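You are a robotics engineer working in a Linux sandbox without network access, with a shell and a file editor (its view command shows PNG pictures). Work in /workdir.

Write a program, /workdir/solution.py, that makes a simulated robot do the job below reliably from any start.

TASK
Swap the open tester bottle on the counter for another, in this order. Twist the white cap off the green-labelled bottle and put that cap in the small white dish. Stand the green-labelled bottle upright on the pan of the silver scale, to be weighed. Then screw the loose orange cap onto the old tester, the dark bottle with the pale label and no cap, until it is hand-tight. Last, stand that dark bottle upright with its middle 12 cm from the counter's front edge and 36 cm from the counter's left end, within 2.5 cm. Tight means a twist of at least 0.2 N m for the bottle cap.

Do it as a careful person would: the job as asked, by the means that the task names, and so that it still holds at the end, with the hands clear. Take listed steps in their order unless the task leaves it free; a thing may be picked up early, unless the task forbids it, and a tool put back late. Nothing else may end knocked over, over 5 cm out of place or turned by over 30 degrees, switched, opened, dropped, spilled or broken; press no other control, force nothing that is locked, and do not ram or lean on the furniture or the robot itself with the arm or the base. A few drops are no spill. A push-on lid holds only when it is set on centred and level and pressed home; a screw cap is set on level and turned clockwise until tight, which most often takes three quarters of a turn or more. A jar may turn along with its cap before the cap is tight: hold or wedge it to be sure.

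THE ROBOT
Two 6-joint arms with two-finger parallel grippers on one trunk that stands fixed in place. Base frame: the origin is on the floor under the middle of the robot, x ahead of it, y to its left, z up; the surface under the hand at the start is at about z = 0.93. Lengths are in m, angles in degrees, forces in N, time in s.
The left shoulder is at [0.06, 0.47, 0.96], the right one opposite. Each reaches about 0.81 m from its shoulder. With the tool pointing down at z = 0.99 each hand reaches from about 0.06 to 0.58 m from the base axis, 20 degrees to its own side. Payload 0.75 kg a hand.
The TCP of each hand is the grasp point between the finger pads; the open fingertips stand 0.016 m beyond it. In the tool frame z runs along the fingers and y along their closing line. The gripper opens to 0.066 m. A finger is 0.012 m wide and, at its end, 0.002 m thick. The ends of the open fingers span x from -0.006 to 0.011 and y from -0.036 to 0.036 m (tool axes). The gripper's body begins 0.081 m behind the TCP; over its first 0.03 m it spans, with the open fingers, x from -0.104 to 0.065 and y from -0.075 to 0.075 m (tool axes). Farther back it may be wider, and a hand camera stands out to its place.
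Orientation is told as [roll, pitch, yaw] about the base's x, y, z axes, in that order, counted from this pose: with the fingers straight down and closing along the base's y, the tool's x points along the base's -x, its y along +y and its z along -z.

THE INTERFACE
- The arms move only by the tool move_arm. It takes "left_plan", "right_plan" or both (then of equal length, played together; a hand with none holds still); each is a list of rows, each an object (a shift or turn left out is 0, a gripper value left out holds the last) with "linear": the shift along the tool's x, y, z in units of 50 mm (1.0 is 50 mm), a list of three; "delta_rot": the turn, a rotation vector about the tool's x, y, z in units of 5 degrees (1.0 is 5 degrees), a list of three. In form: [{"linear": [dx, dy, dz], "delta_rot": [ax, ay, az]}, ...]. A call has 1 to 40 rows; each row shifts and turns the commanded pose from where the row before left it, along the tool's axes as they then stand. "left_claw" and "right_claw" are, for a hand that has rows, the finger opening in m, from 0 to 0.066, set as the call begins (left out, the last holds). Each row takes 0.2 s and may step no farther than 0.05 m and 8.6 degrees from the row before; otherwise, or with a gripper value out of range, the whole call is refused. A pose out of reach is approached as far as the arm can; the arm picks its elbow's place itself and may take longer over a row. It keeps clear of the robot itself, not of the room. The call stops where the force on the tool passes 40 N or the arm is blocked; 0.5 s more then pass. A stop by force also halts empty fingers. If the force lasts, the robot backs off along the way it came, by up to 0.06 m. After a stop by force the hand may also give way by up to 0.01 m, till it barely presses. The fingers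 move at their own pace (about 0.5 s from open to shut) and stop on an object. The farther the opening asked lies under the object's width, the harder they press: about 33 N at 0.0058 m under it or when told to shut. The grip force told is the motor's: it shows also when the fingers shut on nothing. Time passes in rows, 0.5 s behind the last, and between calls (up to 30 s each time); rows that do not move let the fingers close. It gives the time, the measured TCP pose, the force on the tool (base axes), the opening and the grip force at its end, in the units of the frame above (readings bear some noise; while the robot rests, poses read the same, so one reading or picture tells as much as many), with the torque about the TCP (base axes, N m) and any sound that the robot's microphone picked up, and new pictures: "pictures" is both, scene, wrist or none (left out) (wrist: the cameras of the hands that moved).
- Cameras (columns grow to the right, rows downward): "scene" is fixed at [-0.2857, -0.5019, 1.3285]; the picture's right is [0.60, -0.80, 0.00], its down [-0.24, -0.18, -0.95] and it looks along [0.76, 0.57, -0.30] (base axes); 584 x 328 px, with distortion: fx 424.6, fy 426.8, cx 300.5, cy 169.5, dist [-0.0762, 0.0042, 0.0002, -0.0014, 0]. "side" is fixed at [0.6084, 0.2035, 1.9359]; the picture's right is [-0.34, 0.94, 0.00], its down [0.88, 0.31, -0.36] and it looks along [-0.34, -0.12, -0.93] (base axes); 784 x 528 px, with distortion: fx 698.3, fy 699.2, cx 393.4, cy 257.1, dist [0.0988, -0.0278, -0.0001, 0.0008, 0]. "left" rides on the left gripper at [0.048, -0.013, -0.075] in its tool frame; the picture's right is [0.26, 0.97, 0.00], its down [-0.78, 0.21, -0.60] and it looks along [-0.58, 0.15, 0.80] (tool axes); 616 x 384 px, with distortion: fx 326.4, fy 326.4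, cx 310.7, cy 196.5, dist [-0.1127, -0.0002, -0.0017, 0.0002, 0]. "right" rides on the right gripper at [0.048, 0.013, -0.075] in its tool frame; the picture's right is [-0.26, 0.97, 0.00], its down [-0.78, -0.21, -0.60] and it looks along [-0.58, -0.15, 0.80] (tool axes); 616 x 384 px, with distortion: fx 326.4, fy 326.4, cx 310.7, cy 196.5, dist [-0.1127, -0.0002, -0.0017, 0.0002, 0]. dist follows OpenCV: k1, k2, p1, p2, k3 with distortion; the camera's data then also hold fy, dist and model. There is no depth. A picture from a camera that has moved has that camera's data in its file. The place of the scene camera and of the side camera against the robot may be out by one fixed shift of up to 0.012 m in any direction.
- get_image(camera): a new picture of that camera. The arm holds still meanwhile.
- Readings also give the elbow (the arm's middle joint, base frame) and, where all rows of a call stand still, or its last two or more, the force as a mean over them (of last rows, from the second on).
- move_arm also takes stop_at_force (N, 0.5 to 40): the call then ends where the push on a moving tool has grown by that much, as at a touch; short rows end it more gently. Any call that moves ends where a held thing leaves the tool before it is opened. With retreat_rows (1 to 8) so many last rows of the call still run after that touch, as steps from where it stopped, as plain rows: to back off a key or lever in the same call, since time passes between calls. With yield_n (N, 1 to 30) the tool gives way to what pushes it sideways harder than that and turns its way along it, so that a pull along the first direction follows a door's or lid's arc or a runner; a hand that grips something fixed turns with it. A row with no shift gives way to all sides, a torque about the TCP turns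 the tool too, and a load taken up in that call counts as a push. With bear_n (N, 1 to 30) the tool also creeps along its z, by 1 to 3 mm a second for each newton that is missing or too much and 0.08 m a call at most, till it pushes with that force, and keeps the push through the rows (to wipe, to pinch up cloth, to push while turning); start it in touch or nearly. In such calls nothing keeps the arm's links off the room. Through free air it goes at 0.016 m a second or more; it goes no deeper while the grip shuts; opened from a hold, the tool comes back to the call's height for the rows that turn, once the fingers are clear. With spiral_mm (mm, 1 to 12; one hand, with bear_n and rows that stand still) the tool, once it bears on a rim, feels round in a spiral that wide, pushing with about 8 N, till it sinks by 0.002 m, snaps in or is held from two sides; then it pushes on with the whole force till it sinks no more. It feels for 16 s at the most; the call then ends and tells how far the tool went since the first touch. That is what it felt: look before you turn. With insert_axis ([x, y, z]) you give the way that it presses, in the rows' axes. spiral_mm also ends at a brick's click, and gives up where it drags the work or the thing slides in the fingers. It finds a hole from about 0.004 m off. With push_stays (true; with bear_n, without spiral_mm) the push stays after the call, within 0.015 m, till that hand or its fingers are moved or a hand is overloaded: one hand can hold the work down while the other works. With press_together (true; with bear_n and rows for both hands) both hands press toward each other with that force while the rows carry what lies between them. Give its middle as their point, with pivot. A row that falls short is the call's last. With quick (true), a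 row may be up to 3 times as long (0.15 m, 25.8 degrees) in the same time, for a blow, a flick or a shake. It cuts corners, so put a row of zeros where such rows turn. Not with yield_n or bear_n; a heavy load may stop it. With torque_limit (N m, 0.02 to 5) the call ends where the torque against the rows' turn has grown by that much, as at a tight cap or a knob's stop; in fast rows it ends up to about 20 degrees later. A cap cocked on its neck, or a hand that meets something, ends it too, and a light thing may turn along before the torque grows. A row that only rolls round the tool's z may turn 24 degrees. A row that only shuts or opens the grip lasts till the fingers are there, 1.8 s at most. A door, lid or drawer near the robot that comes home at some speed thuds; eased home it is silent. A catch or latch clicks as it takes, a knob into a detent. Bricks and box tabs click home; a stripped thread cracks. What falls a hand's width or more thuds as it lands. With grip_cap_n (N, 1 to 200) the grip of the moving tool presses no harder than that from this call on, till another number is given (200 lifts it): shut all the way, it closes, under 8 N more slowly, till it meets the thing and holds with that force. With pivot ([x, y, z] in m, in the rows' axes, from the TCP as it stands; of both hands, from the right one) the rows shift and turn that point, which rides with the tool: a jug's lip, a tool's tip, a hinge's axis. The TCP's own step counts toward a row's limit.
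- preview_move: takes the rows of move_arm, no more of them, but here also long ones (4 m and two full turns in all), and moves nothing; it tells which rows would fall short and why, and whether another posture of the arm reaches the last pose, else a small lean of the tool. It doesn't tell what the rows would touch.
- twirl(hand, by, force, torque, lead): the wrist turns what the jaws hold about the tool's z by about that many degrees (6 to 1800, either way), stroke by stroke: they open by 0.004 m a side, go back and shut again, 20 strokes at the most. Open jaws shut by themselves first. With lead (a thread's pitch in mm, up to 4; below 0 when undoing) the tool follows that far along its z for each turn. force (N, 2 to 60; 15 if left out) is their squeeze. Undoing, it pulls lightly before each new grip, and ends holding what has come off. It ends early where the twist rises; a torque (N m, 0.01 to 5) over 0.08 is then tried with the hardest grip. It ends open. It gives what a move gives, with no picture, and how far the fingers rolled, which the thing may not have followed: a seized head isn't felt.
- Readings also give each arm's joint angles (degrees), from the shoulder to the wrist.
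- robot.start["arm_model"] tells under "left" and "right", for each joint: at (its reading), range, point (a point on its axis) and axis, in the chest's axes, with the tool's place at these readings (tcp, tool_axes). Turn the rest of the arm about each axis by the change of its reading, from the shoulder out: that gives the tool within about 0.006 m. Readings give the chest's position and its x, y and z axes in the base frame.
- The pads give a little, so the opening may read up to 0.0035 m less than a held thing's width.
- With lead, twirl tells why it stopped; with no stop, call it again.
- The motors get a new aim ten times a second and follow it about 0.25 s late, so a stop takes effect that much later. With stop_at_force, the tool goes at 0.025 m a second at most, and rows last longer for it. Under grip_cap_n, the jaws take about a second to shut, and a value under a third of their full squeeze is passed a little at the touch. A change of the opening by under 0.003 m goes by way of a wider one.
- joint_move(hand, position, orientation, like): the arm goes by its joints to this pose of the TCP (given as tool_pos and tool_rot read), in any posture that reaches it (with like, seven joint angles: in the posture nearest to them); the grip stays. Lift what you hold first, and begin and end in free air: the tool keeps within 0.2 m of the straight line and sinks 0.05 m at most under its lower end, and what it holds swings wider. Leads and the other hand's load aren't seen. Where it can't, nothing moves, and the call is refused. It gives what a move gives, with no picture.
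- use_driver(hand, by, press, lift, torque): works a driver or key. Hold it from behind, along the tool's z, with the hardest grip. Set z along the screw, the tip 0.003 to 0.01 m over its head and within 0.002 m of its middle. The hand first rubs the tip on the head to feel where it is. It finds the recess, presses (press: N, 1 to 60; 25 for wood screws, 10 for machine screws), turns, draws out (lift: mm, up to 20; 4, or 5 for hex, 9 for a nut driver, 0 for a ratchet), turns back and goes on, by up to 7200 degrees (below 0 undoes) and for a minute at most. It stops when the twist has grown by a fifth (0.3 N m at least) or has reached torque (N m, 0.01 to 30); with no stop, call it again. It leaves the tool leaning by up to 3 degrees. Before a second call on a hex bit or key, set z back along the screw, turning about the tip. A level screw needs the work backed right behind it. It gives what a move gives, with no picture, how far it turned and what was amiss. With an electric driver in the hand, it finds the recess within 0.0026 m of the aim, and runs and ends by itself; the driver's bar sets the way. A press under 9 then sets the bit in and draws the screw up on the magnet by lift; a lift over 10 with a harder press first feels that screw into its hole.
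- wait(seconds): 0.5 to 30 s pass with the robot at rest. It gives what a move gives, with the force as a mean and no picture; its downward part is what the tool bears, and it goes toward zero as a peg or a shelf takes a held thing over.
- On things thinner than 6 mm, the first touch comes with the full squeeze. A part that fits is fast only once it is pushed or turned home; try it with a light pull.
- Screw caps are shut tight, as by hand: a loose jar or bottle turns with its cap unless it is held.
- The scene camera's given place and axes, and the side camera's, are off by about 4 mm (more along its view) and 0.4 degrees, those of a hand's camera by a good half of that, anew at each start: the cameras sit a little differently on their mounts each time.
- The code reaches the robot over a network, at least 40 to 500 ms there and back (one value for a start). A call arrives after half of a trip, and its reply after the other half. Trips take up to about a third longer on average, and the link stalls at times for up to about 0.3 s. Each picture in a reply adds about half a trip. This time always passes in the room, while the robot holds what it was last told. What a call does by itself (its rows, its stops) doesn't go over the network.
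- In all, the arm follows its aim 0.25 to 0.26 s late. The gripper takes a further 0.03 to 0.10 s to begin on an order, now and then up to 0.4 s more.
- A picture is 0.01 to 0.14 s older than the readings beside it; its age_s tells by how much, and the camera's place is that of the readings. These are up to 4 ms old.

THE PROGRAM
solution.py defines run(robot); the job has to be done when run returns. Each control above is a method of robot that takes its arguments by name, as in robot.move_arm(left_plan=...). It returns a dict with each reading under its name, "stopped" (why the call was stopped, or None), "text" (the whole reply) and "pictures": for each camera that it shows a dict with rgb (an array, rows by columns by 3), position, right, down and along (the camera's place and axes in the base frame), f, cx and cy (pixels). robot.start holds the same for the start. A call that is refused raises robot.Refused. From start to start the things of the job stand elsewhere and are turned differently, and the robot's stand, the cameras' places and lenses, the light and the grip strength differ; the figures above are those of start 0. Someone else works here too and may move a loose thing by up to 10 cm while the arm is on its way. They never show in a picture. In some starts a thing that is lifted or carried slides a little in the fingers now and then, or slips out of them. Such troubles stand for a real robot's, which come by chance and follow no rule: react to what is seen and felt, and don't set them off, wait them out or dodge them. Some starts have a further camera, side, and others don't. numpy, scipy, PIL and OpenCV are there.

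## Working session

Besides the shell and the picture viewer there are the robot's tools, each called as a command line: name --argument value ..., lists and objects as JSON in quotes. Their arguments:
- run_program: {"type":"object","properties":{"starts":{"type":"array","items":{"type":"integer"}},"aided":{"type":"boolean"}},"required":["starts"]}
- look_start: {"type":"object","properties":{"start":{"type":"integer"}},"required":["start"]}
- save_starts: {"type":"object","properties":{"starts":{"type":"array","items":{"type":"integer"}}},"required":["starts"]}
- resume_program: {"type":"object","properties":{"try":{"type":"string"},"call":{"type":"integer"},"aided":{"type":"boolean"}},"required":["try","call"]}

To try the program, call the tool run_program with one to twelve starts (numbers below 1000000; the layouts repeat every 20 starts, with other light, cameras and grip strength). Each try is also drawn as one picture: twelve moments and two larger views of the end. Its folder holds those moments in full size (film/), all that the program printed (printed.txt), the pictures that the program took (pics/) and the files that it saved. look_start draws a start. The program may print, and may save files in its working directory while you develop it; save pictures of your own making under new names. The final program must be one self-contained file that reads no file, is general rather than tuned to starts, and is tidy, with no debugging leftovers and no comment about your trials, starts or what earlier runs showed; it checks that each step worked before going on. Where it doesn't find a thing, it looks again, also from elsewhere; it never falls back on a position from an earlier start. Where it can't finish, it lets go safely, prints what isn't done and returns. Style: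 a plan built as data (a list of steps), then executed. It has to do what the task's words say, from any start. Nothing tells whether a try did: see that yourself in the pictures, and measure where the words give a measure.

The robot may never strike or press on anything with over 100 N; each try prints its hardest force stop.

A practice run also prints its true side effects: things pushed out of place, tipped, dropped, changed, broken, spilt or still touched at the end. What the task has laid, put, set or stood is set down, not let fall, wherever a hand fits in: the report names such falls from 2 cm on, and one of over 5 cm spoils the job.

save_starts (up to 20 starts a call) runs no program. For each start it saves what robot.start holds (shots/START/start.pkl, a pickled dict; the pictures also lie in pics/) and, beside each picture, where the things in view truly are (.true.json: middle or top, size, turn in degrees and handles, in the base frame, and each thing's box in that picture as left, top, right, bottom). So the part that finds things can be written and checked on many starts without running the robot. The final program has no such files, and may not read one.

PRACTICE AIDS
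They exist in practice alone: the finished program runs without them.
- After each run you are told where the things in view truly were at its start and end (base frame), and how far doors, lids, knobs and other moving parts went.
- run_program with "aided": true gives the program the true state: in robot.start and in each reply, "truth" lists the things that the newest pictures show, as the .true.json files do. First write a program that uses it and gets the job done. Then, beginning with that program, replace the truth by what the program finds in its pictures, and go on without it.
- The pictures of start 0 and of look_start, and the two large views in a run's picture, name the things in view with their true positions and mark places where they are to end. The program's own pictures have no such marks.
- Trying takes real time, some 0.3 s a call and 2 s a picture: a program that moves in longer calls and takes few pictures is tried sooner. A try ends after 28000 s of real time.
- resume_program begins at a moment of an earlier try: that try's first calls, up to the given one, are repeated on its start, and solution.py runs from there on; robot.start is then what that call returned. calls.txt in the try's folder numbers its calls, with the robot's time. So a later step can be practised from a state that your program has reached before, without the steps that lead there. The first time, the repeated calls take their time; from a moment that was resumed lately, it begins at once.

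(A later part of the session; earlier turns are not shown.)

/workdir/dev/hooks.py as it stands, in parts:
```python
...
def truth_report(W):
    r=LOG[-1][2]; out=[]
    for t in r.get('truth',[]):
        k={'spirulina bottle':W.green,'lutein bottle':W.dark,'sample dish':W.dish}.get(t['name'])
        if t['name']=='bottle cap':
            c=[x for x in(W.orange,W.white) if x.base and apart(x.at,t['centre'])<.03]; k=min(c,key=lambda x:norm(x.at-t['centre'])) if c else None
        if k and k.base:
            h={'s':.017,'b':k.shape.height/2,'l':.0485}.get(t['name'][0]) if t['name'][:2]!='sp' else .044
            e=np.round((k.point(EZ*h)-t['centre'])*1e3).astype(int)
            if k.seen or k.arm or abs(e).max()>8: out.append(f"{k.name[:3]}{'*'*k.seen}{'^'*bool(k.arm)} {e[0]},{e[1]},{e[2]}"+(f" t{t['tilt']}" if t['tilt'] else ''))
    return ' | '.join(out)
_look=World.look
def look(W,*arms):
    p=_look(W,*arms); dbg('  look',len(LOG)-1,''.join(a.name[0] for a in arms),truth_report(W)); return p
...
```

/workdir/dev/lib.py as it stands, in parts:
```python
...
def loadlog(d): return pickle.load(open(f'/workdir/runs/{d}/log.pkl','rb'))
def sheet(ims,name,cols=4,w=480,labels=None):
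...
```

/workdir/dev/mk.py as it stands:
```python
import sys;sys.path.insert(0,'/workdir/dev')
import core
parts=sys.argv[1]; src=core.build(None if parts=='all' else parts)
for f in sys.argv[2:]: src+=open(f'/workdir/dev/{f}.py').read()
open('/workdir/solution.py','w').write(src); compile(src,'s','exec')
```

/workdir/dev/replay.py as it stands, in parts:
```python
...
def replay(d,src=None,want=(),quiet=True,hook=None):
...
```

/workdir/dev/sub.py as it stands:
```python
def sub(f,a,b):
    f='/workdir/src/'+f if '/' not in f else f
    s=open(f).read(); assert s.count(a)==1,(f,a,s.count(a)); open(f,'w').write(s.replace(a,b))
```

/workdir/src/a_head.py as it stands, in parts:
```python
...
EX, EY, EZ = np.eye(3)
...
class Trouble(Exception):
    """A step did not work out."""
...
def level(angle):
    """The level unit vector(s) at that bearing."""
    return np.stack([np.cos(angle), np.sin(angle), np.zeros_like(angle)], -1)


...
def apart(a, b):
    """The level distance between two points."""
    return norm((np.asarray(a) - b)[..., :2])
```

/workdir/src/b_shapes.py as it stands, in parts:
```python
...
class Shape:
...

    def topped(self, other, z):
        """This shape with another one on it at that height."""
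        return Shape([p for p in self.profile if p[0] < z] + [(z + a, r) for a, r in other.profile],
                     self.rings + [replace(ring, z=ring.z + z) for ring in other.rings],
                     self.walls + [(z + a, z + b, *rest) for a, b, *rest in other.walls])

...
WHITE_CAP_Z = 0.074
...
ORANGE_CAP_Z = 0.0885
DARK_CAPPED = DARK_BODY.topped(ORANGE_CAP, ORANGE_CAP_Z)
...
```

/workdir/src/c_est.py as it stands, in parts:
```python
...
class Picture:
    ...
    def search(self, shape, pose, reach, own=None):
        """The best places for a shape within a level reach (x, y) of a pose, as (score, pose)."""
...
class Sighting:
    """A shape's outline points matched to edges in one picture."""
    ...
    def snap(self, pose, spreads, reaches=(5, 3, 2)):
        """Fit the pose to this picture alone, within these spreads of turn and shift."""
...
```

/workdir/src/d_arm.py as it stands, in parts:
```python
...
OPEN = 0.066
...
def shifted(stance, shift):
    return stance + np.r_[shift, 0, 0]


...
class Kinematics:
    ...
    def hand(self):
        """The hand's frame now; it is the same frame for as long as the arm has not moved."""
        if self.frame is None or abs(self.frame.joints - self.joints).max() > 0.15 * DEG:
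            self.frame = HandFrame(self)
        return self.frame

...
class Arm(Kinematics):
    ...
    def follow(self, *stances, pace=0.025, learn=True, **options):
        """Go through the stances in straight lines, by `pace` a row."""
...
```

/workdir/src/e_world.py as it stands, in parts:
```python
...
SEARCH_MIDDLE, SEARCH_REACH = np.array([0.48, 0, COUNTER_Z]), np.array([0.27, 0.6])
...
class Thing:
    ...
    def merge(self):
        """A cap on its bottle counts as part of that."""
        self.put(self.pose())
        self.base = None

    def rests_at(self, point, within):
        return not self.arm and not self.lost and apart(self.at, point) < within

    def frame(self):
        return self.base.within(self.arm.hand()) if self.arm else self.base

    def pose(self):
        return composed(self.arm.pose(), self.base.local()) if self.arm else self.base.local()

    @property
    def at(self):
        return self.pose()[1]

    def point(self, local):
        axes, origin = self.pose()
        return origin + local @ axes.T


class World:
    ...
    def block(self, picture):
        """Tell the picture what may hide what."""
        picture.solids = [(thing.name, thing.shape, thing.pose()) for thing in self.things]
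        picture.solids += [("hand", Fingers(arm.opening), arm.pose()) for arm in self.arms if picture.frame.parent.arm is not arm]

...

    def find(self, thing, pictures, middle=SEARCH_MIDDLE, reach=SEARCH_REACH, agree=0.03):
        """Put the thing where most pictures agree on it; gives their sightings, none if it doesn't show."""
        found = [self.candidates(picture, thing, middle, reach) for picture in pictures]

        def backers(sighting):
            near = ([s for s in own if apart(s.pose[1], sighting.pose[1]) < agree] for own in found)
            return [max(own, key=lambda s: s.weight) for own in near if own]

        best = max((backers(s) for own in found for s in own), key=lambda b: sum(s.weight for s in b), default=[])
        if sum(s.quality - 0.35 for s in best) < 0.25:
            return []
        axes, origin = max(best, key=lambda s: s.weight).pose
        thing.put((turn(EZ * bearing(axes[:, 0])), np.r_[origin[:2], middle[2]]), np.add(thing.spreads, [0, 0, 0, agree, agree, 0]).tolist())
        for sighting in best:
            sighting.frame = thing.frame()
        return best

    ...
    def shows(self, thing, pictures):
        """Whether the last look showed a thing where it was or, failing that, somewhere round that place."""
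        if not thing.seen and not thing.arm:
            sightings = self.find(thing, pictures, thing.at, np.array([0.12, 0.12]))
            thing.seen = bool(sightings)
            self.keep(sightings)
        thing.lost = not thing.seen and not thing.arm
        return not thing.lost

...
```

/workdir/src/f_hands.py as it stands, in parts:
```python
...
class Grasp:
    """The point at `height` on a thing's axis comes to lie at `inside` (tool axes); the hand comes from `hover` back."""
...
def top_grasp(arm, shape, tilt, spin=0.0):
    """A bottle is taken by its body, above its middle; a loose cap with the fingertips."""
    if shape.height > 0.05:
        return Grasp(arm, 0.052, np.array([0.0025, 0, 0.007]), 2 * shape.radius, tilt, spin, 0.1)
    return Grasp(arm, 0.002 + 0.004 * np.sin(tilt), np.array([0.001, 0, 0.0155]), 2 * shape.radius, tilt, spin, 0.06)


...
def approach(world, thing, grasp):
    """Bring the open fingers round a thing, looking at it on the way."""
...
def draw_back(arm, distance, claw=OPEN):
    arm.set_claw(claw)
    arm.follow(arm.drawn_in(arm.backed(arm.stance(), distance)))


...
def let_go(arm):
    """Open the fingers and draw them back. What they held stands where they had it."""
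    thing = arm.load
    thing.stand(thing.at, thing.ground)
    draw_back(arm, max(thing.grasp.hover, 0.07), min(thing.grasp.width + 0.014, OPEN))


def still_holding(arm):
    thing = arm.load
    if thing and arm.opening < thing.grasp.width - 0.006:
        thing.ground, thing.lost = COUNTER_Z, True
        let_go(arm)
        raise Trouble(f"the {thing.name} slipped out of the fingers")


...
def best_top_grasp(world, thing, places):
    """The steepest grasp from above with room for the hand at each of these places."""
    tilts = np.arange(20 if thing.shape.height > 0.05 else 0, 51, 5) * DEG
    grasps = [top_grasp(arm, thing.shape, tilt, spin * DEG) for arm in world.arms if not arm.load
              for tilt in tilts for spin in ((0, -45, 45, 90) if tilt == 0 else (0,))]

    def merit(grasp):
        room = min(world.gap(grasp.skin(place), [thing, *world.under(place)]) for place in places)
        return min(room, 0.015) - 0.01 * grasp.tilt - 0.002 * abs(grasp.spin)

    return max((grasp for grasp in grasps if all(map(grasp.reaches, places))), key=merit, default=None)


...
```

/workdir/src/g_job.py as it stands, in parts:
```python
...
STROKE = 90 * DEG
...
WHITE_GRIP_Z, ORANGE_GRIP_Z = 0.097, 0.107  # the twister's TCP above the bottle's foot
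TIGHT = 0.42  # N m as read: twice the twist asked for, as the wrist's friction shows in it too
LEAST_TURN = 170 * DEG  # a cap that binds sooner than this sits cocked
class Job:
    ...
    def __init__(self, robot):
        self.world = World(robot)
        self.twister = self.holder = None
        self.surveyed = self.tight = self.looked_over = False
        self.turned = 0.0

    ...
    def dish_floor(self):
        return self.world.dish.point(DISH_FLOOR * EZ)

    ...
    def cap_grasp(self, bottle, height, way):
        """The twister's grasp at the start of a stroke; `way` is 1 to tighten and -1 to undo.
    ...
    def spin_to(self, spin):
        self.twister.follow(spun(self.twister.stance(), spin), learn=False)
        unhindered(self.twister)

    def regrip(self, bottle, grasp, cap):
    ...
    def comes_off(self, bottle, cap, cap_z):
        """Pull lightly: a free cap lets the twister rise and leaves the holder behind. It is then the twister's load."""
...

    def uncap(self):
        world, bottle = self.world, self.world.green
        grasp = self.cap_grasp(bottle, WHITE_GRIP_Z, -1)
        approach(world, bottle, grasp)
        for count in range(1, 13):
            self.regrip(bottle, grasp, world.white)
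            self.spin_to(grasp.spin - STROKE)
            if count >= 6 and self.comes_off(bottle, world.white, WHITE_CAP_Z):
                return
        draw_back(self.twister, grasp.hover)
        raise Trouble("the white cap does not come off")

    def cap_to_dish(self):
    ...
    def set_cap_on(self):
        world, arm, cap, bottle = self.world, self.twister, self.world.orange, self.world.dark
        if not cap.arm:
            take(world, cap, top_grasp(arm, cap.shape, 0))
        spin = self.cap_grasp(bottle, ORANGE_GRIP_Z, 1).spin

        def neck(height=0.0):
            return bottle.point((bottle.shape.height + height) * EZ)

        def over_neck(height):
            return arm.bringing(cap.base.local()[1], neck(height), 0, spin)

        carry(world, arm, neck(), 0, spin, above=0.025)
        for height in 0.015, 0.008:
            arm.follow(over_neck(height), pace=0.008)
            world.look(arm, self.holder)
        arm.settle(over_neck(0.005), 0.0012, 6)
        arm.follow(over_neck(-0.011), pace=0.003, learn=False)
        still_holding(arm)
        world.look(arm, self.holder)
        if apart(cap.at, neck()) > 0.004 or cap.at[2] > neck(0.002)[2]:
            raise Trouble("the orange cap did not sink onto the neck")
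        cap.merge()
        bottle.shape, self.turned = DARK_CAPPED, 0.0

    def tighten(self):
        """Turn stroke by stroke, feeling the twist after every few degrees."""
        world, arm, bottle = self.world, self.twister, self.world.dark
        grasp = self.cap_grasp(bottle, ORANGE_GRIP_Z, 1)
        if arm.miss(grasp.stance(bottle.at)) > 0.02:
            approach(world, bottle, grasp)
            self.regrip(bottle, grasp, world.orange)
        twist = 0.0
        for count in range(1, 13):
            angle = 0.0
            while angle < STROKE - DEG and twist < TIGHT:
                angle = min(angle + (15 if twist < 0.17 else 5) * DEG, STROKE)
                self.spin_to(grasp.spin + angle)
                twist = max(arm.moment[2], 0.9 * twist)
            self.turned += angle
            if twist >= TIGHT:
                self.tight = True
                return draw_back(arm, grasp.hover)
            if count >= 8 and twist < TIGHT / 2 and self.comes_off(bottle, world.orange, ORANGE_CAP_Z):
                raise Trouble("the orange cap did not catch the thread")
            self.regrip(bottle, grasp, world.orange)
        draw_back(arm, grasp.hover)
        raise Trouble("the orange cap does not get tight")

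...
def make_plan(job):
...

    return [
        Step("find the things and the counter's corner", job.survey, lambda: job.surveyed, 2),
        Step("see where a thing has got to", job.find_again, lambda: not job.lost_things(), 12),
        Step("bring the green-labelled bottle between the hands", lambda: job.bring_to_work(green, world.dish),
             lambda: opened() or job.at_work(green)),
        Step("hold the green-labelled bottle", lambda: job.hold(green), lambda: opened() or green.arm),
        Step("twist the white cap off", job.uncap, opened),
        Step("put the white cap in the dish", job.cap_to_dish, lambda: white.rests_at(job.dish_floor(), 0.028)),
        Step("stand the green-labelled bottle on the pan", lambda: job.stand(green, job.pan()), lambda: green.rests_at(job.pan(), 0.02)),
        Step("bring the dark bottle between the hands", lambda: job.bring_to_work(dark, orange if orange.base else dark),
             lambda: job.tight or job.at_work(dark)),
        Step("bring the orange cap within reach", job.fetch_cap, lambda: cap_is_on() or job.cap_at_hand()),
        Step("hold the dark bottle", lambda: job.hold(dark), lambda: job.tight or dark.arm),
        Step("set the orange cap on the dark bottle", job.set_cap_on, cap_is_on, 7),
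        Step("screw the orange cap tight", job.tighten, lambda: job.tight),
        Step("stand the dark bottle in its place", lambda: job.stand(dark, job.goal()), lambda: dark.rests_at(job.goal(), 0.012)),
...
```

```bash
cd /workdir; ls; ls runs* 2>/dev/null | head -50; cat dev/tr.py dev/multi.py dev/harness.py dev/sub.py dev/lib.py dev/core.py
```

```text
dev
pics
runs
shots
solution.py
src
start0
v
003_start0
003_start5
004_start0
005_start0
005_start11
005_start12
005_start13
005_start16
005_start2
005_start3
005_start7
006_start0
007_start0
008_start0
009_start0
010_start0
010_start3
011_start0
011_start1
011_start2
011_start4
011_start6
011_start7
012_start10
012_start11
012_start12
012_start2
012_start3
012_start4
012_start5
012_start6
012_start8
012_start9
"""tr.py RUN from to arm: per call arm pose and truth of the small things"""
import sys;sys.path.insert(0,'/workdir/dev')
import lib,numpy as np
L=lib.loadlog(sys.argv[1].replace('s','_start')); last={}
for i in range(1,int(sys.argv[3])+1):
    if i>=len(L): break
    n,k,r=L[i]; ch=[]
    for t in r.get('truth',[]):
        if t['name'] in('spirulina bottle','lutein bottle','sample dish') or t['name']=='bottle cap' and t['size'][0]<.0415 and t['size'][0]>.04 and .0115<t['size'][2]<.0185 and round(t['size'][2]*1e3)!=16:
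            key=t['name'][:3]+(str(round(t['size'][2]*1e3)) if t['name'][0]=='b' else ''); v=(t['centre'],t['tilt'])
            if last.get(key)!=v: ch.append(f"{key}{t['centre']}t{t['tilt']}")
            last[key]=v
    if i<int(sys.argv[2]): continue
    a=k.get('hand') or ('left' if 'left_plan' in k else 'right')
    print(i,r['t'],a[0],len(k.get(a+'_plan',[])),np.round(r[a+'_tool_pos'],3),np.round(r[a+'_tool_rot']).astype(int),r[a+'_gripper_width'],r[a+'_gripper_force'],np.round(r[a+'_ft_force']).astype(int),'P' if r['pictures'] else '',r['stopped'] or '',*ch)
"""multi.py [-p] RUN:idx,idx RUN:idx ... : overlays of several runs on one sheet (-p: present code)"""
import sys;sys.path.insert(0,'/workdir/dev')
import replay,lib,core
a=sys.argv[1:]; src=None; cols=3
if a[0]=='-p': a=a[1:]; src=core.build()+''.join(open(f'/workdir/dev/{f}.py').read() for f in('hooks','harness'))
ims=[];labels=[]
for x in a:
    r,i=x.split(':'); r=r.replace('s','_start') if '_' not in r else r
    m,l=replay.replay(r,src,[int(k) for k in i.split(',')]); ims+=m; labels+=[f'{r[-8:]} {k}' for k in l]
lib.sheet(ims,'a',min(len(ims),cols),520,labels)


# ---- development only
import pickle, time, traceback
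np.set_printoptions(precision=3, suppress=True, linewidth=170)
LOG = []
class Proxy:
    def __init__(s, robot):
        s._r = robot; s.start = robot.start; s.Refused = robot.Refused; LOG.append(('start', {}, robot.start))
    def __getattr__(s, n):
        f = getattr(s._r, n)
        def g(**k):
            r = f(**k); LOG.append((n, k, r))
            note = [l for l in r.get('text', '').split('\n') if not l.startswith(('left_', 'right_', 'chest', 't:')) and l.strip() and 'joints allow' not in l and not l.startswith(('picture','Picture'))]
            if note and not r.get('pictures') or r.get('stopped'): dbg('   #', len(LOG) - 1, n, r.get('stopped'), [l[:200] for l in note])
            return r
        return g
_run = run
def run(robot):
    t = time.process_time()
    try: _run(Proxy(robot))
    except Exception: print(traceback.format_exc())
    finally:
        open('dbg.txt','w').write('\n'.join(DBG)+'\n'); pickle.dump(LOG, open('log.pkl', 'wb')); print('calls', len(LOG), 'pics', sum(len(r['pictures']) for _, _, r in LOG), 'cpu', round(time.process_time() - t))
def sub(f,a,b):
    f='/workdir/src/'+f if '/' not in f else f
    s=open(f).read(); assert s.count(a)==1,(f,a,s.count(a)); open(f,'w').write(s.replace(a,b))
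import pickle,json,glob,numpy as np,cv2
from scipy.spatial.transform import Rotation as Rot
from scipy.optimize import least_squares
np.set_printoptions(precision=4,suppress=True,linewidth=170)
def load(i): return pickle.load(open(f'/workdir/shots/{i}/start.pkl','rb'))
def truth(i,c): return json.load(open(f'/workdir/shots/{i}/pics/000_{c}.true.json'))['things']
def camR(p):
    R=np.array([p['right'],p['down'],p['along']],float).T
    u,_,v=np.linalg.svd(R); return u@v
def proj(p,X,R=None,t=None):
    R=camR(p) if R is None else R; t=np.array(p['position']) if t is None else t
    c=(np.asarray(X,float)-t)@R
    x,y=c[...,0]/c[...,2],c[...,1]/c[...,2]
    k1,k2,p1,p2,k3=p['dist']; r2=x*x+y*y; s=1+k1*r2+k2*r2*r2+k3*r2**3
    xd=x*s+2*p1*x*y+p2*(r2+2*x*x); yd=y*s+p1*(r2+2*y*y)+2*p2*x*y
    return np.stack([p['f']*xd+p['cx'],p['fy']*yd+p['cy']],-1)
def ray(p,uv):
    K=np.array([[p['f'],0,p['cx']],[0,p['fy'],p['cy']],[0,0,1]])
    n=cv2.undistortPointsIter(np.asarray(uv,float).reshape(-1,1,2),K,np.array(p['dist']),None,None,(3,50,1e-9)).reshape(-1,2)
    return np.c_[n,np.ones(len(n))]
def onz(p,uv,z):
    d=ray(p,uv)@camR(p).T; t=np.array(p['position'])
    return t+d*((z-t[2])/d[:,2])[:,None]
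A=np.linspace(0,2*np.pi,48,endpoint=False)
def ring(c,r,z): return np.c_[c[0]+r*np.cos(A),c[1]+r*np.sin(A),np.full(len(A),z)]
def gam(im,g=0.6): return (255*(im/255.)**g).astype(np.uint8)
def loadlog(d): return pickle.load(open(f'/workdir/runs/{d}/log.pkl','rb'))
def sheet(ims,name,cols=4,w=480,labels=None):
    out=[]
    for i,im in enumerate(ims):
        im=cv2.resize(np.ascontiguousarray(im[:,:,::-1]),(w,int(w*im.shape[0]/im.shape[1])),interpolation=cv2.INTER_AREA if w<im.shape[1] else cv2.INTER_CUBIC)
        cv2.putText(im,str(labels[i] if labels else i),(5,18),0,0.55,(0,255,255),2); out.append(im)
    h=max(i.shape[0] for i in out)
    out=[cv2.copyMakeBorder(i,0,h-i.shape[0],0,0,0) for i in out]
    while len(out)%cols: out.append(out[0]*0)
    cv2.imwrite(f'/workdir/v/{name}.png',np.vstack([np.hstack(out[j:j+cols]) for j in range(0,len(out),cols)]))
import glob,sys,types
def build(parts=None):
    return ''.join(open(f).read() for f in sorted(glob.glob('/workdir/src/*.py')) if parts is None or f.split('/')[-1][0] in parts)
def mod(parts=None):
    src=build(parts); open('/workdir/dev/_m.py','w').write(src); sys.modules.pop('_m',None); sys.dont_write_bytecode=True
    import _m; return _m
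```

```bash
cd /workdir; cat runs/012_start5/dbg.txt | head -60; cat runs/012_start5/printed.txt | head -20
```

```text
STEP 1 find the things and the counter's corner None
STEP 25 bring the green-labelled bottle between the hands None
  look 26 r gre* -4,2,0 | dar* -3,2,0 | ora* -5,1,0
  look 28 r gre* -4,3,0 | dar* -3,2,0 | ora* -5,2,0
  look 32 r gre*^ -3,2,0 t1
  look 37 r gre* -4,3,0 | dis* -5,2,0 | ora* -5,1,0
STEP 38 hold the green-labelled bottle right
  look 42 l gre* -3,2,0 | dar* -2,0,0
  look 45 l gre* -3,1,0 | dar* -2,0,0
STEP 49 twist the white cap off right
  look 50 r gre*^ -4,1,0
  look 52 r gre*^ -3,1,1
  tw 57 -0.06 -0.03 -0.08 -0.08 -0.08 -0.02
STEP 85 put the white cap in the dish right
  look 86 r gre^ -3,2,1 | whi*^ -3,1,-1 t1 | dis* -4,1,0 | dar* -3,0,0 | ora* -4,-1,0
  look 91 r gre^ -3,2,1 | whi -3,0,-67 t11 | dis -4,0,-67 t11 | dar* -3,0,0 | ora* -4,-1,0
STEP 92 see where a thing has got to right
  look 99 r gre* -3,3,0 | dis 128,82,-197 t13
  look 101 r dis 174,25,-198 t13
  look 103 r dis 100,148,-197 t13
  look 106 l gre* -4,0,0 | dis 85,94,-198 t14 | ora* -4,-1,0
  look 108 l dis 84,94,-198 t14 | dar* -3,0,0
  look 110 l gre* -3,-1,0 | dis 84,93,-198 t14 | dar* -3,-1,0 | ora* -4,-1,0
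STEP 111 put the white cap in the dish right
  look 113 r whi -5,-1,-57 t10 | dis 33,-94,-57 t10
TROUBLE 114 the white cap is not where it was
STEP 115 see where a thing has got to right
  look 117 r dis 142,15,-197 t13
  look 119 r dis 207,-34,-199 t14 | ora* -4,-1,0
  look 121 r gre* -3,0,0 | dis 95,81,-194 t13
  look 123 l gre* -3,-1,0 | dis 95,81,-196 t13 | dar* -2,-1,0 | ora* -3,-2,0
  look 125 l dis 94,81,-196 t13 | dar* -2,-1,0
  look 127 l gre* -3,-1,0 | dis 94,80,-196 t13 | dar* -2,-1,0 | ora* -3,-2,0
STEP 128 put the white cap in the dish right
  look 130 r whi -5,0,-59 t10 | dis 32,-94,-59 t10
TROUBLE 131 the white cap is not where it was
STEP 132 see where a thing has got to right
  look 134 r dis 143,14,-196 t13
  look 136 r dis 206,-33,-198 t14 | ora* -3,-2,0
  look 138 r gre* -3,-1,0 | dis 95,81,-195 t13
  look 140 l gre* -3,-1,0 | dis 94,80,-196 t13 | dar* -2,-2,0 | ora* -3,-2,0
STEP 141 put the white cap in the dish right
  look 143 r whi -4,-3,-59 t10 | dis 83,-82,-59 t10
TROUBLE 144 the white cap is not where it was
STEP 145 see where a thing has got to right
  look 147 r dis 186,38,-195 t13
  look 149 r dis 242,1,-197 t13
  look 151 r dis 142,88,-197 t13
STEP 152 put the white cap in the dish right
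   # 152 move_arm stopped in row 15 (right hand): the force on the tool passed its limit at 40 N (the readings are from after the stop); the commanded pose is now the measured one ['stops so far: 1, the hardest at 40 N', 'stopped in row 15 (right hand): the force on the tool passed its limit at 40 N (the readings are from after the stop); the commanded pose is now the measured one']
TROUBLE 152 the right hand was stopped on its way
   # 153 move_arm None ['stops so far: 1, the hardest at 40 N']
   # 154 move_arm None ['stops so far: 1, the hardest at 40 N']
   # 155 move_arm None ['heard: thud, thud', 'stops so far: 1, the hardest at 40 N']
   # 156 joint_move None ['stops so far: 1, the hardest at 40 N']
   # 157 move_arm None ['stops so far: 1, the hardest at 40 N']
Trouble with 'put the white cap in the dish': the white cap is not where it was.
Trouble with 'put the white cap in the dish': the white cap is not where it was.
Trouble with 'put the white cap in the dish': the white cap is not where it was.
Trouble with 'put the white cap in the dish': the right hand was stopped on its way.
Not done: put the white cap in the dish; stand the green-labelled bottle on the pan; bring the dark bottle between the hands; bring the orange cap within reach; hold the dark bottle; set the orange cap on the dark bottle; screw the orange cap tight; stand the dark bottle in its place; take the hands clear.
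calls 158 pics 44 cpu 25
```

```bash
cd /workdir; cat runs/012_start12/dbg.txt | head -90; cat dev/replay.py
```

```text
STEP 1 find the things and the counter's corner None
STEP 25 bring the green-labelled bottle between the hands None
  look 26 r gre* 0,2,0 | dar* 2,2,0 | ora* 0,2,0
  look 28 r gre* 0,2,0 | dar* 1,2,0 | ora* 0,2,0
  look 32 r gre*^ -1,0,2 t1
  look 37 r gre* 0,1,0 | dis* 0,2,0 | ora* 0,2,0
STEP 38 hold the green-labelled bottle right
  look 42 l gre* 1,0,0 | dar* 2,1,0
  look 44 l gre* 1,0,0 | dar* 2,1,0
STEP 50 twist the white cap off right
  look 51 r gre*^ 0,0,0
  look 53 r gre*^ 0,0,0
  tw 61 -0.06 -0.1 -0.09 -0.12 -0.1 -0.02
STEP 83 put the white cap in the dish right
  look 84 r gre^ 1,1,1 | whi*^ 1,2,-1 t1 | dis* 0,1,0 | dar* 2,1,0 | ora* 1,1,0
  look 89 r gre^ 0,1,1 | whi* 1,1,0 | dis* 0,1,0 | dar* 2,1,0 | ora* 0,1,0
STEP 90 stand the green-labelled bottle on the pan right
   # 91 move_arm stopped in row 16 (left hand): the held thing left the tool; the commanded pose is now the measured one ['stopped in row 16 (left hand): the held thing left the tool; the commanded pose is now the measured one']
TROUBLE 93 the green-labelled bottle slipped out of the fingers
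STEP 94 see where a thing has got to right
  look 98 r gre 33,44,0 | dis* 1,1,0 | dar* 2,1,0 | ora* 1,1,0
  look 100 r gre 33,44,0
STEP 101 stand the green-labelled bottle on the pan right
  look 103 l gre 14,56,0 | whi* 1,1,0 | dis* 1,1,0 | dar* 2,1,0 | ora* 1,1,0
TROUBLE 104 the green-labelled bottle is not where it was
STEP 105 stand the green-labelled bottle on the pan right
  look 106 l gre* 2,0,0 | whi* 1,1,0 | dis* 1,1,0 | dar* 2,1,0 | ora* 1,1,0
  look 109 l gre* 2,-1,0 | dis* 1,1,0 | ora* 1,1,0
  look 117 l gre*^ 0,2,1
  look 123 l gre* 1,2,0 | whi* 1,1,0 | dar* 3,0,0
STEP 124 bring the dark bottle between the hands right
  look 126 r gre* 1,2,0 | dar* 2,1,0
  look 128 r dar* 2,1,0
  look 133 r dar*^ 0,-1,2 t1
  look 138 r gre* 1,1,0 | dis* 1,0,0 | dar* 1,-1,0 | ora* 1,0,0
STEP 139 bring the orange cap within reach right
  look 140 r ora* 1,0,0
  look 143 r ora* 1,1,0
  look 147 r ora*^ 0,2,0
  look 153 r whi* 1,1,0 | ora* 1,1,0
STEP 154 hold the dark bottle right
  look 158 l dar* 1,0,0
  look 160 l dar* 1,0,0
STEP 166 set the orange cap on the dark bottle right
  look 167 r dar^ 2,1,0 t1 | ora* 1,1,0
  look 169 r dar^ 2,1,0 t1 | ora* 1,1,0
  look 173 r whi* 1,1,0 | dis* 1,1,0 | dar^ 2,1,0 t1 | ora^ 1,0,2 t1
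  look 175 rl whi* 1,1,0 | dis* 1,1,0 | dar*^ 2,1,0 t1 | ora*^ 2,0,0
  look 177 rl whi* 1,1,0 | dis* 1,1,0 | dar*^ 2,1,0 t1 | ora*^ 2,0,0
  look 180 rl whi* 1,1,0 | dis* 1,1,0 | dar*^ 2,1,0 | ora*^ 2,0,0 t1
STEP 181 screw the orange cap tight right
  tw 181 0.08 0.08 0.1 0.13 0.06 0.09 0.07 0.07 0.13 0.13 0.11 0.08 0.11 0.06 0.02 0.07 0.15 0.11 0.04 0.09 0.08 0.1 0.1 0.11 0.11 0.07 0.09 0.12 0.36 0.39 0.46
  tightpic 226
STEP 229 stand the dark bottle in its place right
  look 231 l dar*^ 1,1,-1
STEP 236 see where a thing has got to right
  look 240 r gre* 1,3,0 | whi* 2,1,0 | dis* 2,2,0 | dar* 2,1,-1
STEP 241 take the hands clear right
"""replay.py RUN idx,idx,... [own]: feeds the logged replies to the run's (or the present) program and draws the looks"""
import sys;sys.path.insert(0,'/workdir/dev')
import lib,core,os,types,pickle,numpy as np,cv2,io,contextlib
def replay(d,src=None,want=(),quiet=True,hook=None):
    L=lib.loadlog(d); src=src or open(f'/workdir/runs/{d}/solution.py').read()
    m=types.ModuleType('sol'); sys.modules['sol']=m; exec(compile(src,'sol','exec'),m.__dict__)
    class Done(BaseException): pass
    class R:
        start=L[0][2]; i=0
        class Refused(Exception): pass
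        def __getattr__(s,n):
            def f(**k):
                R.i+=1
                if R.i>=len(L) or (want and R.i>max(want)): raise Done
                if L[R.i][0]!=n or bool(L[R.i][1].get('pictures'))!=bool(k.get('pictures')): sys.stderr.write(f'diverged at {R.i}\n'); raise Done
                return L[R.i][2]
            return f
    ims=[];labels=[]
    keep=m.World.keep
    def kept(W,S,*a,**k):
        keep(W,S,*a,**k)
        if R.i in want and R.i not in labels:
            for p in W._last:
                W.block(p); al=[W.sight(p,t,.012) for t in W.things]
                sys.stderr.write(f'{R.i} '+' '.join(f'{s.name[:3]} q{s.quality:.2f} n{s.count}/{s.shown}' for s in al if s.shown)+'\n')
                ims.append(draw(p,al)); labels.append(R.i)
            if hook: hook(m,W,R.i)
    pics=m.World.pictures
    def pictures(W,*a,**k): W._last=pics(W,*a,**k); return W._last
    m.World.keep=kept; m.World.pictures=pictures
    os.chdir('/tmp'); m.pickle=types.SimpleNamespace(dump=lambda *a:0)
    try:
        with contextlib.redirect_stdout(io.StringIO() if quiet else sys.stdout): m.run(R())
    except Done: pass
    return ims,labels
def draw(p,S,z=2):
    im=cv2.resize(lib.gam(p.rgb,.7),None,fx=z,fy=z,interpolation=cv2.INTER_CUBIC)
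    k=cv2.resize(p.clear,None,fx=z,fy=z)<.5; im[k,2]=np.minimum(im[k,2],215)+40
    for s in S:
        if not len(s.points): continue
        for u,w in zip(p.place(s.points,s.frame.pose())[1],s.strength):
            if abs(u).max()<2000: cv2.circle(im,tuple(int(round(a*16)) for a in (u+.5)*z-.5),36,(255,0,0) if w else (255,255,0),-1,cv2.LINE_AA,4)
    return im
if __name__=='__main__':
    src=core.build()+''.join(open(f'/workdir/dev/{f}.py').read() for f in sys.argv[3:]) if sys.argv[3:] else None
    ims,labels=replay(sys.argv[1],src,[int(a) for a in sys.argv[2].split(',')])
    lib.sheet(ims,'a',min(len(ims),2),760,labels)
```

```bash
cd /workdir; cat > /tmp/t1.py <<'E'
import sys;sys.path.insert(0,'/workdir/dev')
import replay,lib,core,numpy as np
def hook(m,W,i):
    p=W._last[0]; t=W.green
    W.block(p)
    pl=p.search(t.shape,(m.UPRIGHT,t.at),np.array([.12,.12]),t.name)[:5]
    for sc,pose in pl:
        s=m.Sighting(p,t.shape,t.name).snap(pose,m.ROUGH)
        sys.stderr.write(f'{i} {sc:.2f} {pose[1]} q{s.quality:.2f} n{s.count}/{s.shown}\n')
    L=lib.loadlog('012_start12')
    sys.stderr.write(str([x['centre'] for x in L[i][2]['truth'] if x['name'].startswith('spir')])+'\n')
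ims,l=replay.replay('012_start12',None,[98,100,103],hook=hook)
lib.sheet(ims,'a',2,700,l)
E
python3 /tmp/t1.py; python3 dev/tr.py 012s12 89 104
```

```text
89 210.9 r 1 [ 0.434 -0.271  1.031] [-1  0 29] 0.0547 0.0 [ 0 -2 -8] P 
90 214.8 r 13 [ 0.294 -0.362  1.149] [ -1 -23  26] 0.0659 0.0 [ 7  5 10]   spi[0.29, -0.124, 0.974]t0
91 218.8 l 23 [ 0.4   -0.013  1.021] [  4 -79 -60] 0.0002 20.7 [-5 10 -3]  stopped in row 16 (left hand): the held thing left the tool; the commanded pose is now the measured one spi[0.381, -0.051, 0.974]t0
92 220.7 l 3 [ 0.399 -0.014  1.021] [  4 -79 -60] 0.0661 0.0 [-4  8 -1]   spi[0.378, -0.054, 0.974]t0
93 222.4 l 4 [0.361 0.039 1.034] [  5 -79 -61] 0.0661 0.0 [ 10 -15  -3]  
94 224.3 l 5 [0.362 0.038 1.11 ] [  8 -79 -63] 0.0661 0.0 [  1  -1 -10]  
95 227.3 l 0 [0.305 0.356 1.17 ] [  2 -23 -26] 0.0661 0.1 [ 3 -3 -6]  
96 228.9 l 3 [0.301 0.361 1.151] [  2 -25 -26] 0.0661 0.2 [ 8 -6 10]  
97 232.2 r 12 [ 0.316 -0.137  1.141] [ -1 -22  54] 0.0659 0.0 [ -8 -12 -12]  
98 233.2 r 1 [ 0.316 -0.136  1.142] [ -1 -22  54] 0.0659 0.1 [ -8 -11 -11] P 
99 236.1 r 8 [ 0.207 -0.075  1.146] [ -1 -22  71] 0.0659 0.1 [ -4 -14 -12]  
100 237.2 r 1 [ 0.207 -0.075  1.146] [ -1 -22  71] 0.0659 0.1 [ -4 -13 -11] P 
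101 241.7 r 16 [ 0.298 -0.361  1.148] [ -1 -22  26] 0.0659 0.0 [9 4 8]  
102 246.7 l 20 [ 0.356 -0.02   1.085] [  2 -26 -60] 0.0661 0.2 [ 16 -26  11]   spi[0.366, -0.106, 0.974]t0
103 247.8 l 1 [ 0.356 -0.019  1.085] [  2 -26 -60] 0.0661 0.0 [ 14 -25  10] P  spi[0.365, -0.108, 0.974]t0
104 249.6 l 2 [ 0.357 -0.018  1.082] [  2 -26 -60] 0.0661 0.1 [ 15 -23   9]  98 gre q0.02 n3/50 dar q0.65 n29/34 whi q0.67 n8/8 ora q0.87 n39/40 dis q0.80 n16/16 sca q0.82 n49/53 cou q0.90 n35/35
98 0.61 [ 0.378 -0.053  0.93 ] q0.58 n43/50
98 0.17 [ 0.367 -0.07   0.93 ] q0.14 n7/41
98 0.08 [0.406 0.079 0.93 ] q0.07 n6/44
98 0.07 [0.411 0.079 0.93 ] q0.06 n6/50
98 0.06 [ 0.448 -0.03   0.93 ] q0.06 n4/50
[[0.378, -0.054, 0.974]]
100 gre q0.01 n1/50 dar q0.65 n10/10 sca q0.71 n43/51 cou q0.88 n29/29
100 0.73 [ 0.38  -0.051  0.93 ] q0.75 n46/50
100 0.12 [ 0.351 -0.058  0.93 ] q0.12 n9/50
100 0.10 [0.415 0.077 0.93 ] q0.10 n8/30
100 0.09 [ 0.347 -0.07   0.93 ] q0.12 n8/50
100 0.08 [ 0.411 -0.034  0.93 ] q0.09 n8/50
[[0.378, -0.054, 0.974]]
103 gre q0.01 n1/36 dar q0.69 n67/86 whi q0.90 n36/36 ora q0.82 n38/40 dis q0.74 n36/37 sca q0.67 n13/14 cou q0.71 n10/10
103 0.65 [ 0.367 -0.108  0.93 ] q0.61 n43/50
103 0.41 [ 0.367 -0.112  0.93 ] q0.61 n43/50
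103 0.13 [0.418 0.022 0.93 ] q0.11 n4/14
103 0.09 [ 0.379 -0.131  0.93 ] q0.07 n6/45
103 0.07 [ 0.418 -0.041  0.93 ] q0.07 n4/50
[[0.365, -0.108, 0.974]]
```

```bash
cd /workdir; cp -r src /tmp/src_012; cat > /tmp/e1.py <<'E'
import sys;sys.path.insert(0,'/workdir/dev')
from sub import sub
# local search threshold
sub('e_world.py','def find(self, thing, pictures, middle=SEARCH_MIDDLE, reach=SEARCH_REACH, agree=0.03):','def find(self, thing, pictures, middle=SEARCH_MIDDLE, reach=SEARCH_REACH, agree=0.03, proof=0.25):')
sub('e_world.py','if sum(s.quality - 0.35 for s in best) < 0.25:','if sum(s.quality - 0.35 for s in best) < proof:')
sub('e_world.py','self.find(thing, pictures, thing.at, np.array([0.12, 0.12]))','self.find(thing, pictures, thing.at, np.array([0.12, 0.12]), proof=0.15)')
# release of caps, fingertips higher on caps
sub('f_hands.py','''    return Grasp(arm, 0.002 + 0.004 * np.sin(tilt),''','''    return Grasp(arm, shape.height - 0.0105 + 0.004 * np.sin(tilt),''')
sub('f_hands.py','''    draw_back(arm, max(thing.grasp.hover, 0.07), min(thing.grasp.width + 0.014, OPEN))''','''    draw_back(arm, max(thing.grasp.hover, 0.07), OPEN if thing.shape.tall else thing.grasp.width + 0.008)''')
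sub('f_hands.py','if shape.height > 0.05:','if shape.tall:')
sub('f_hands.py','20 if thing.shape.height > 0.05 else 0','20 if thing.shape.tall else 0')
sub('b_shapes.py','''    def topped(self''','''    @property
    def tall(self):
        return self.height > 2 * self.radius

    def topped(self''')
sub('g_job.py','''    def uncap(self):
        world, bottle = self.world, self.world.green
        grasp = self.cap_grasp(bottle, WHITE_GRIP_Z, -1)
        approach(world, bottle, grasp)
        for count in range(1, 13):
            self.regrip(bottle, grasp, world.white)
            self.spin_to(grasp.spin - STROKE)
            if count >= 6 and self.comes_off(bottle, world.white, WHITE_CAP_Z):
                return
        draw_back(self.twister, grasp.hover)
        raise Trouble("the white cap does not come off")
''','''    def undo(self, bottle, cap, cap_z, grips, first_pull):
        """Unscrew a cap, with the TCP at these heights stroke by stroke, till it is in the twister's hand."""
        for count, height in enumerate(grips, 1):
            grasp = self.cap_grasp(bottle, height, -1)
            self.regrip(bottle, grasp, cap)
            self.spin_to(grasp.spin - STROKE)
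            if count >= first_pull and self.comes_off(bottle, cap, cap_z):
                return
        draw_back(self.twister, grasp.hover)
        raise Trouble(f"the {cap.name} does not come off")

    def uncap(self):
        """The fingers go up with the cap, so that they will stay clear of the dish's floor."""
        world, bottle = self.world, self.world.green
        approach(world, bottle, self.cap_grasp(bottle, WHITE_GRIP_Z, -1))
        self.undo(bottle, world.white, WHITE_CAP_Z, WHITE_GRIP_Z + 0.0011 * np.minimum(np.arange(12), 5), 6)
''')
sub('g_job.py','''            self.turned += angle
            if twist >= TIGHT:
''','''            self.turned += angle
            if twist >= TIGHT and self.turned < LEAST_TURN:
                self.undo(bottle, world.orange, ORANGE_CAP_Z, [ORANGE_GRIP_Z] * 8, 2)
                raise Trouble("the orange cap sat cocked on the neck")
            if twist >= TIGHT:
''')
sub('g_job.py','self.surveyed = self.tight = self.looked_over = False','self.surveyed = self.tight = False')
sub('g_job.py','white.rests_at(job.dish_floor(), 0.028)','white.rests_at(job.dish_floor(), 0.033)')
E
python3 /tmp/e1.py; python3 dev/mk.py all hooks harness; for s in 2 3 4 6 8 9 10 11; do grep "tw" runs/012_start$s/dbg.txt | grep -v STEP | tail -1 | cut -c1-330; done
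```

```text
  tw 167 0.02 0.07 0.06 0.06 0.06 0.04 0.04 0.03 0.03 0.03 0.02 0.05 0.04 0.06 0.03 0.07 0.05 0.05 0.08 0.13 0.11 0.08 0.06 0.08 0.06 0.08 0.07 0.07 0.06 0.13 0.11 0.08 0.04 0.05 0.12 0.1 0.06 0.09 0.11 0.1 0.06 0.11 0.07 0.11 0.06 0.09 0.23 0.36 0.41 0.42
  tw 156 0.11 0.09 0.09 0.09 0.08 0.08 0.06 0.07 0.1 0.09 0.08 0.07 0.07 0.06 0.08 0.1 0.07 0.09 0.04 0.05 0.09 0.05 0.07 0.06 0.07 0.06 0.11 0.08 0.26 0.33 0.36 0.42
  tw 152 0.07 0.06 0.07 0.09 0.06 0.08 0.09 0.07 0.08 0.11 0.09 0.12 0.08 0.12 0.12 0.05 0.07 0.1 0.08 0.12 0.05 0.08 0.09 0.13 0.06 0.07 0.07 0.1 0.26 0.31 0.41 0.47
  tw 162 0.05 0.09 0.07 0.09 0.1 0.08 0.12 0.08 0.15 0.11 0.09 0.13 0.1 0.1 0.06 0.1 0.09 0.02 0.05 0.07 0.1 0.11 0.1 0.09 0.06 0.07 0.08 0.1 0.29 0.37 0.47
  tw 172 0.12 0.09 0.04 0.1 0.09 0.08 0.08 0.07 0.12 0.06 0.1 0.08 0.06 0.09 0.08 0.08 0.11 0.06 0.08 0.06 0.06 0.06 0.06 0.09 0.09 0.1 0.09 0.09 0.26 0.34 0.42
  tw 156 0.11 0.13 0.09 0.07 0.1 0.09 0.07 0.08 0.12 0.09 0.08 0.1 0.04 0.11 0.11 0.11 0.07 0.11 0.09 0.11 0.06 0.09 0.1 0.14 0.12 0.07 0.11 0.13 0.28 0.37 0.41 0.49
  tw 157 0.1 0.12 0.13 0.07 0.09 0.09 0.08 0.15 0.08 0.07 0.08 0.07 0.08 0.08 0.08 0.08 0.04 0.12 0.05 0.14 0.1 0.07 0.11 0.09 0.06 0.08 0.12 0.1 0.29 0.32 0.31 0.47
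  tw 157 0.11 0.1 0.12 0.12 0.03 0.08 0.07 0.06 0.08 0.06 0.1 0.07 0.05 0.08 0.04 0.1 0.09 0.08 0.09 0.08 0.12 0.11 0.07 0.08 0.08 0.07 0.03 0.06 0.28 0.29 0.37 0.43
```

```bash
cd /workdir; grep -n -A8 "STEP.*set the orange" runs/012_start2/dbg.txt | cut -c1-150; python3 dev/tr.py 012s2 160 200 | cut -c1-150
```

```text
34:STEP 146 set the orange cap on the dark bottle right
35-  look 147 r whi* -7,-3,0 | dar^ -4,0,0 | ora* -7,-2,0
36-  look 150 r dar^ -5,0,-1 | ora* -7,-2,0
37-  look 154 r dis* -5,-2,0 | dar*^ -6,-2,0 | ora*^ -7,0,2
38-  look 156 rl dis* -5,-2,0 | dar*^ -7,-2,1 | ora*^ -6,-1,1
39-  look 158 rl dar*^ -7,-1,1 | ora*^ -6,-1,1
40-  look 166 rl dar*^ -6,-2,1 | ora*^ -6,-1,1 t1
41-STEP 167 screw the orange cap tight right
42-  tw 167 0.02 0.07 0.06 0.06 0.06 0.04 0.04 0.03 0.03 0.03 0.02 0.05 0.04 0.06 0.03 0.07 0.05 0.05 0.08 0.13 0.11 0.08 0.06 0.08 0.06 0.08 0.07 0.0
160 380.9 r 2 [ 0.336 -0.104  1.049] [  1  -2 -19] 0.0398 32.3 [-12 -16  -9]   bot13[0.337, -0.11, 1.037]t0
161 382.3 r 2 [ 0.336 -0.104  1.049] [  1  -2 -19] 0.0398 31.9 [-11 -15  -8]   bot13[0.338, -0.11, 1.038]t0
162 383.7 r 2 [ 0.336 -0.104  1.05 ] [  1  -2 -19] 0.0398 31.5 [-2 -5  0]  
163 385.2 r 2 [ 0.336 -0.103  1.049] [  1  -2 -19] 0.0398 32.2 [ -9 -14  -6]   bot13[0.337, -0.109, 1.037]t1
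164 386.6 r 2 [ 0.334 -0.103  1.048] [  1  -2 -19] 0.0398 32.2 [-10 -13  -8]   bot13[0.335, -0.109, 1.036]t1
165 388.9 r 6 [ 0.335 -0.103  1.046] [  2  -2 -19] 0.0398 32.0 [12 17 13]   lut[0.338, -0.108, 0.979]t0 bot13[0.336, -0.11, 1.034]t1
166 390.1 l 1 [ 0.327 -0.106  0.983] [-14 -78 -51] 0.0497 31.5 [-1  0  2] P 
167 392.7 r 4 [ 0.335 -0.103  1.046] [  3  -2 -34] 0.0398 32.3 [12 16 14]   lut[0.338, -0.109, 0.979]t0 bot13[0.336, -0.109, 1.033]t1
168 394.5 r 4 [ 0.335 -0.104  1.046] [  4  -1 -49] 0.0398 31.5 [4 8 6]   bot13[0.336, -0.11, 1.033]t2
169 396.4 r 4 [ 0.334 -0.104  1.046] [  4   0 -64] 0.0398 32.3 [3 5 3]  
170 398.2 r 4 [ 0.335 -0.105  1.046] [  4   1 -79] 0.0398 31.8 [1 4 4]   bot13[0.336, -0.111, 1.033]t2
171 400.1 r 4 [ 0.335 -0.105  1.046] [  3   2 -94] 0.0398 32.1 [0 0 0]   bot13[0.337, -0.111, 1.033]t2
172 401.9 r 4 [ 0.334 -0.104  1.045] [   2    3 -109] 0.0398 31.6 [2 6 7]   bot13[0.336, -0.11, 1.033]t2
173 403.7 r 3 [ 0.334 -0.106  1.046] [   2    2 -109] 0.053 0.1 [ -8 -10  -6]   bot13[0.336, -0.11, 1.032]t10
174 407.6 r 14 [ 0.334 -0.101  1.035] [  1  -2 -19] 0.053 0.0 [-10 -14  -7]  
175 409.1 r 2 [ 0.336 -0.101  1.038] [  1  -2 -19] 0.053 0.1 [-1 -1 -9]  
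176 410.9 r 3 [ 0.337 -0.1    1.039] [  1  -2 -19] 0.0392 32.1 [-2 -3 -4]   lut[0.339, -0.108, 0.98]t1 bot13[0.339, -0.107, 1.031]t1
177 412.8 r 4 [ 0.337 -0.1    1.042] [  3  -2 -34] 0.0392 31.7 [ 8 13  4]   bot13[0.339, -0.107, 1.034]t1
178 414.6 r 4 [ 0.338 -0.101  1.043] [  3  -1 -49] 0.0392 32.1 [ 9 14  3]   lut[0.339, -0.108, 0.979]t1 bot13[0.34, -0.107, 1.034]t0
179 416.5 r 4 [ 0.338 -0.101  1.043] [  3   0 -64] 0.0392 31.4 [11 16  5]   bot13[0.339, -0.108, 1.034]t0
180 418.3 r 4 [ 0.338 -0.101  1.042] [  3   1 -79] 0.0392 31.9 [6 9 1]  
181 420.2 r 4 [ 0.338 -0.102  1.042] [  3   1 -94] 0.0392 31.7 [11 16  5]  
182 422.0 r 4 [ 0.337 -0.102  1.043] [   2    2 -109] 0.0392 32.0 [4 5 0]   lut[0.338, -0.108, 0.979]t1 bot13[0.339, -0.109, 1.034]t0
183 423.9 r 3 [ 0.338 -0.103  1.043] [   2    2 -109] 0.053 0.1 [-3 -3 -7]   bot13[0.339, -0.109, 1.031]t9
184 427.8 r 14 [ 0.338 -0.102  1.038] [  1  -2 -19] 0.053 0.2 [-6 -9 -2]  
185 429.6 r 3 [ 0.338 -0.102  1.037] [  1  -2 -19] 0.0404 32.0 [-2 -3  2]   bot13[0.339, -0.109, 1.031]t10
186 431.4 r 4 [ 0.338 -0.102  1.037] [  2  -2 -34] 0.0404 32.3 [2 2 5]  
187 433.3 r 4 [ 0.338 -0.102  1.037] [  2  -1 -49] 0.0404 32.0 [2 0 4]   bot13[0.339, -0.108, 1.031]t10
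188 435.2 r 4 [ 0.338 -0.102  1.037] [  2  -1 -64] 0.0404 32.5 [0 0 3]  
189 437.1 r 4 [ 0.338 -0.102  1.037] [  2   0 -79] 0.0404 31.6 [-1 -2  2]  
190 438.8 r 4 [ 0.337 -0.102  1.037] [  2   0 -94] 0.0404 31.7 [3 2 6]   lut[0.339, -0.108, 0.979]t1 bot13[0.339, -0.107, 1.031]t10
191 440.7 r 4 [ 0.337 -0.102  1.036] [   2    1 -109] 0.0404 31.5 [3 3 8]   bot13[0.338, -0.107, 1.031]t10
192 442.7 r 3 [ 0.337 -0.102  1.036] [   2    1 -109] 0.0535 0.0 [-5 -6 -2]   bot13[0.339, -0.107, 1.029]t1
193 446.5 r 14 [ 0.338 -0.102  1.037] [  1  -2 -19] 0.0535 0.1 [-3 -5  1]   lut[0.338, -0.108, 0.979]t1
194 448.3 r 3 [ 0.338 -0.102  1.038] [  1  -2 -19] 0.0399 32.3 [-6 -8  0]   lut[0.338, -0.108, 0.979]t0 bot13[0.338, -0.108, 1.029]t0
195 450.2 r 4 [ 0.338 -0.102  1.038] [  1  -2 -34] 0.0399 32.2 [ -8 -11  -1]  
196 452.1 r 4 [ 0.338 -0.102  1.038] [  2  -1 -49] 0.0399 31.5 [ -8 -13   0]  
197 454.0 r 4 [ 0.338 -0.102  1.038] [  2  -1 -64] 0.0399 31.8 [ -7 -10  -1]   lut[0.338, -0.108, 0.98]t0 bot13[0.339, -0.108, 1.029]t0
198 455.8 r 4 [ 0.338 -0.102  1.038] [  2   0 -79] 0.0399 32.1 [-7 -9  0]   lut[0.339, -0.108, 0.98]t0
199 457.6 r 4 [ 0.338 -0.102  1.037] [  2   0 -94] 0.0399 32.4 [-3 -2  1]  
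200 459.5 r 4 [ 0.337 -0.102  1.037] [   2    1 -109] 0.0399 31.9 [-8 -9  0]   bot13[0.339, -0.108, 1.029]t1
```

```bash
cd /workdir; cat > /tmp/e2.py <<'E'
import sys;sys.path.insert(0,'/workdir/dev')
from sub import sub
sub('g_job.py','''        arm.follow(over_neck(-0.011), pace=0.003, learn=False)
        still_holding(arm)
        world.look(arm, self.holder)
        if apart(cap.at, neck()) > 0.004 or cap.at[2] > neck(0.002)[2]:
            raise Trouble("the orange cap did not sink onto the neck")
        cap.merge()
        bottle.shape, self.turned = DARK_CAPPED, 0.0
''','''        for radius in 0, 0.002, 0.0035, 0.005:  # a cap that stays on the rim is rubbed round till it drops
            pressed = over_neck(-0.011)
            circle = [shifted(pressed, radius * way) for way in level(np.linspace(0, 2 * np.pi, 9))] if radius else []
            arm.follow(pressed, *circle, pressed, pace=0.003, learn=False)
            still_holding(arm)
            world.look(arm, self.holder)
            if apart(cap.at, neck()) < 0.004 and cap.at[2] < neck(-0.002)[2]:
                cap.merge()
                bottle.shape, self.turned = DARK_CAPPED, 0.0
                return
        raise Trouble("the orange cap did not sink onto the neck")
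''')
sub('/workdir/dev/hooks.py','''    return ' | '.join(out)''','''    if W.orange.arm and W.dark.arm and apart(W.orange.at,W.dark.at)<.01: out.append('REL '+str(np.round((W.orange.at-W.dark.point(.097*EZ))*1e3,1)))
    return ' | '.join(out)''')
E
python3 /tmp/e2.py; python3 dev/mk.py all hooks harness
```

```text
(no output)
```

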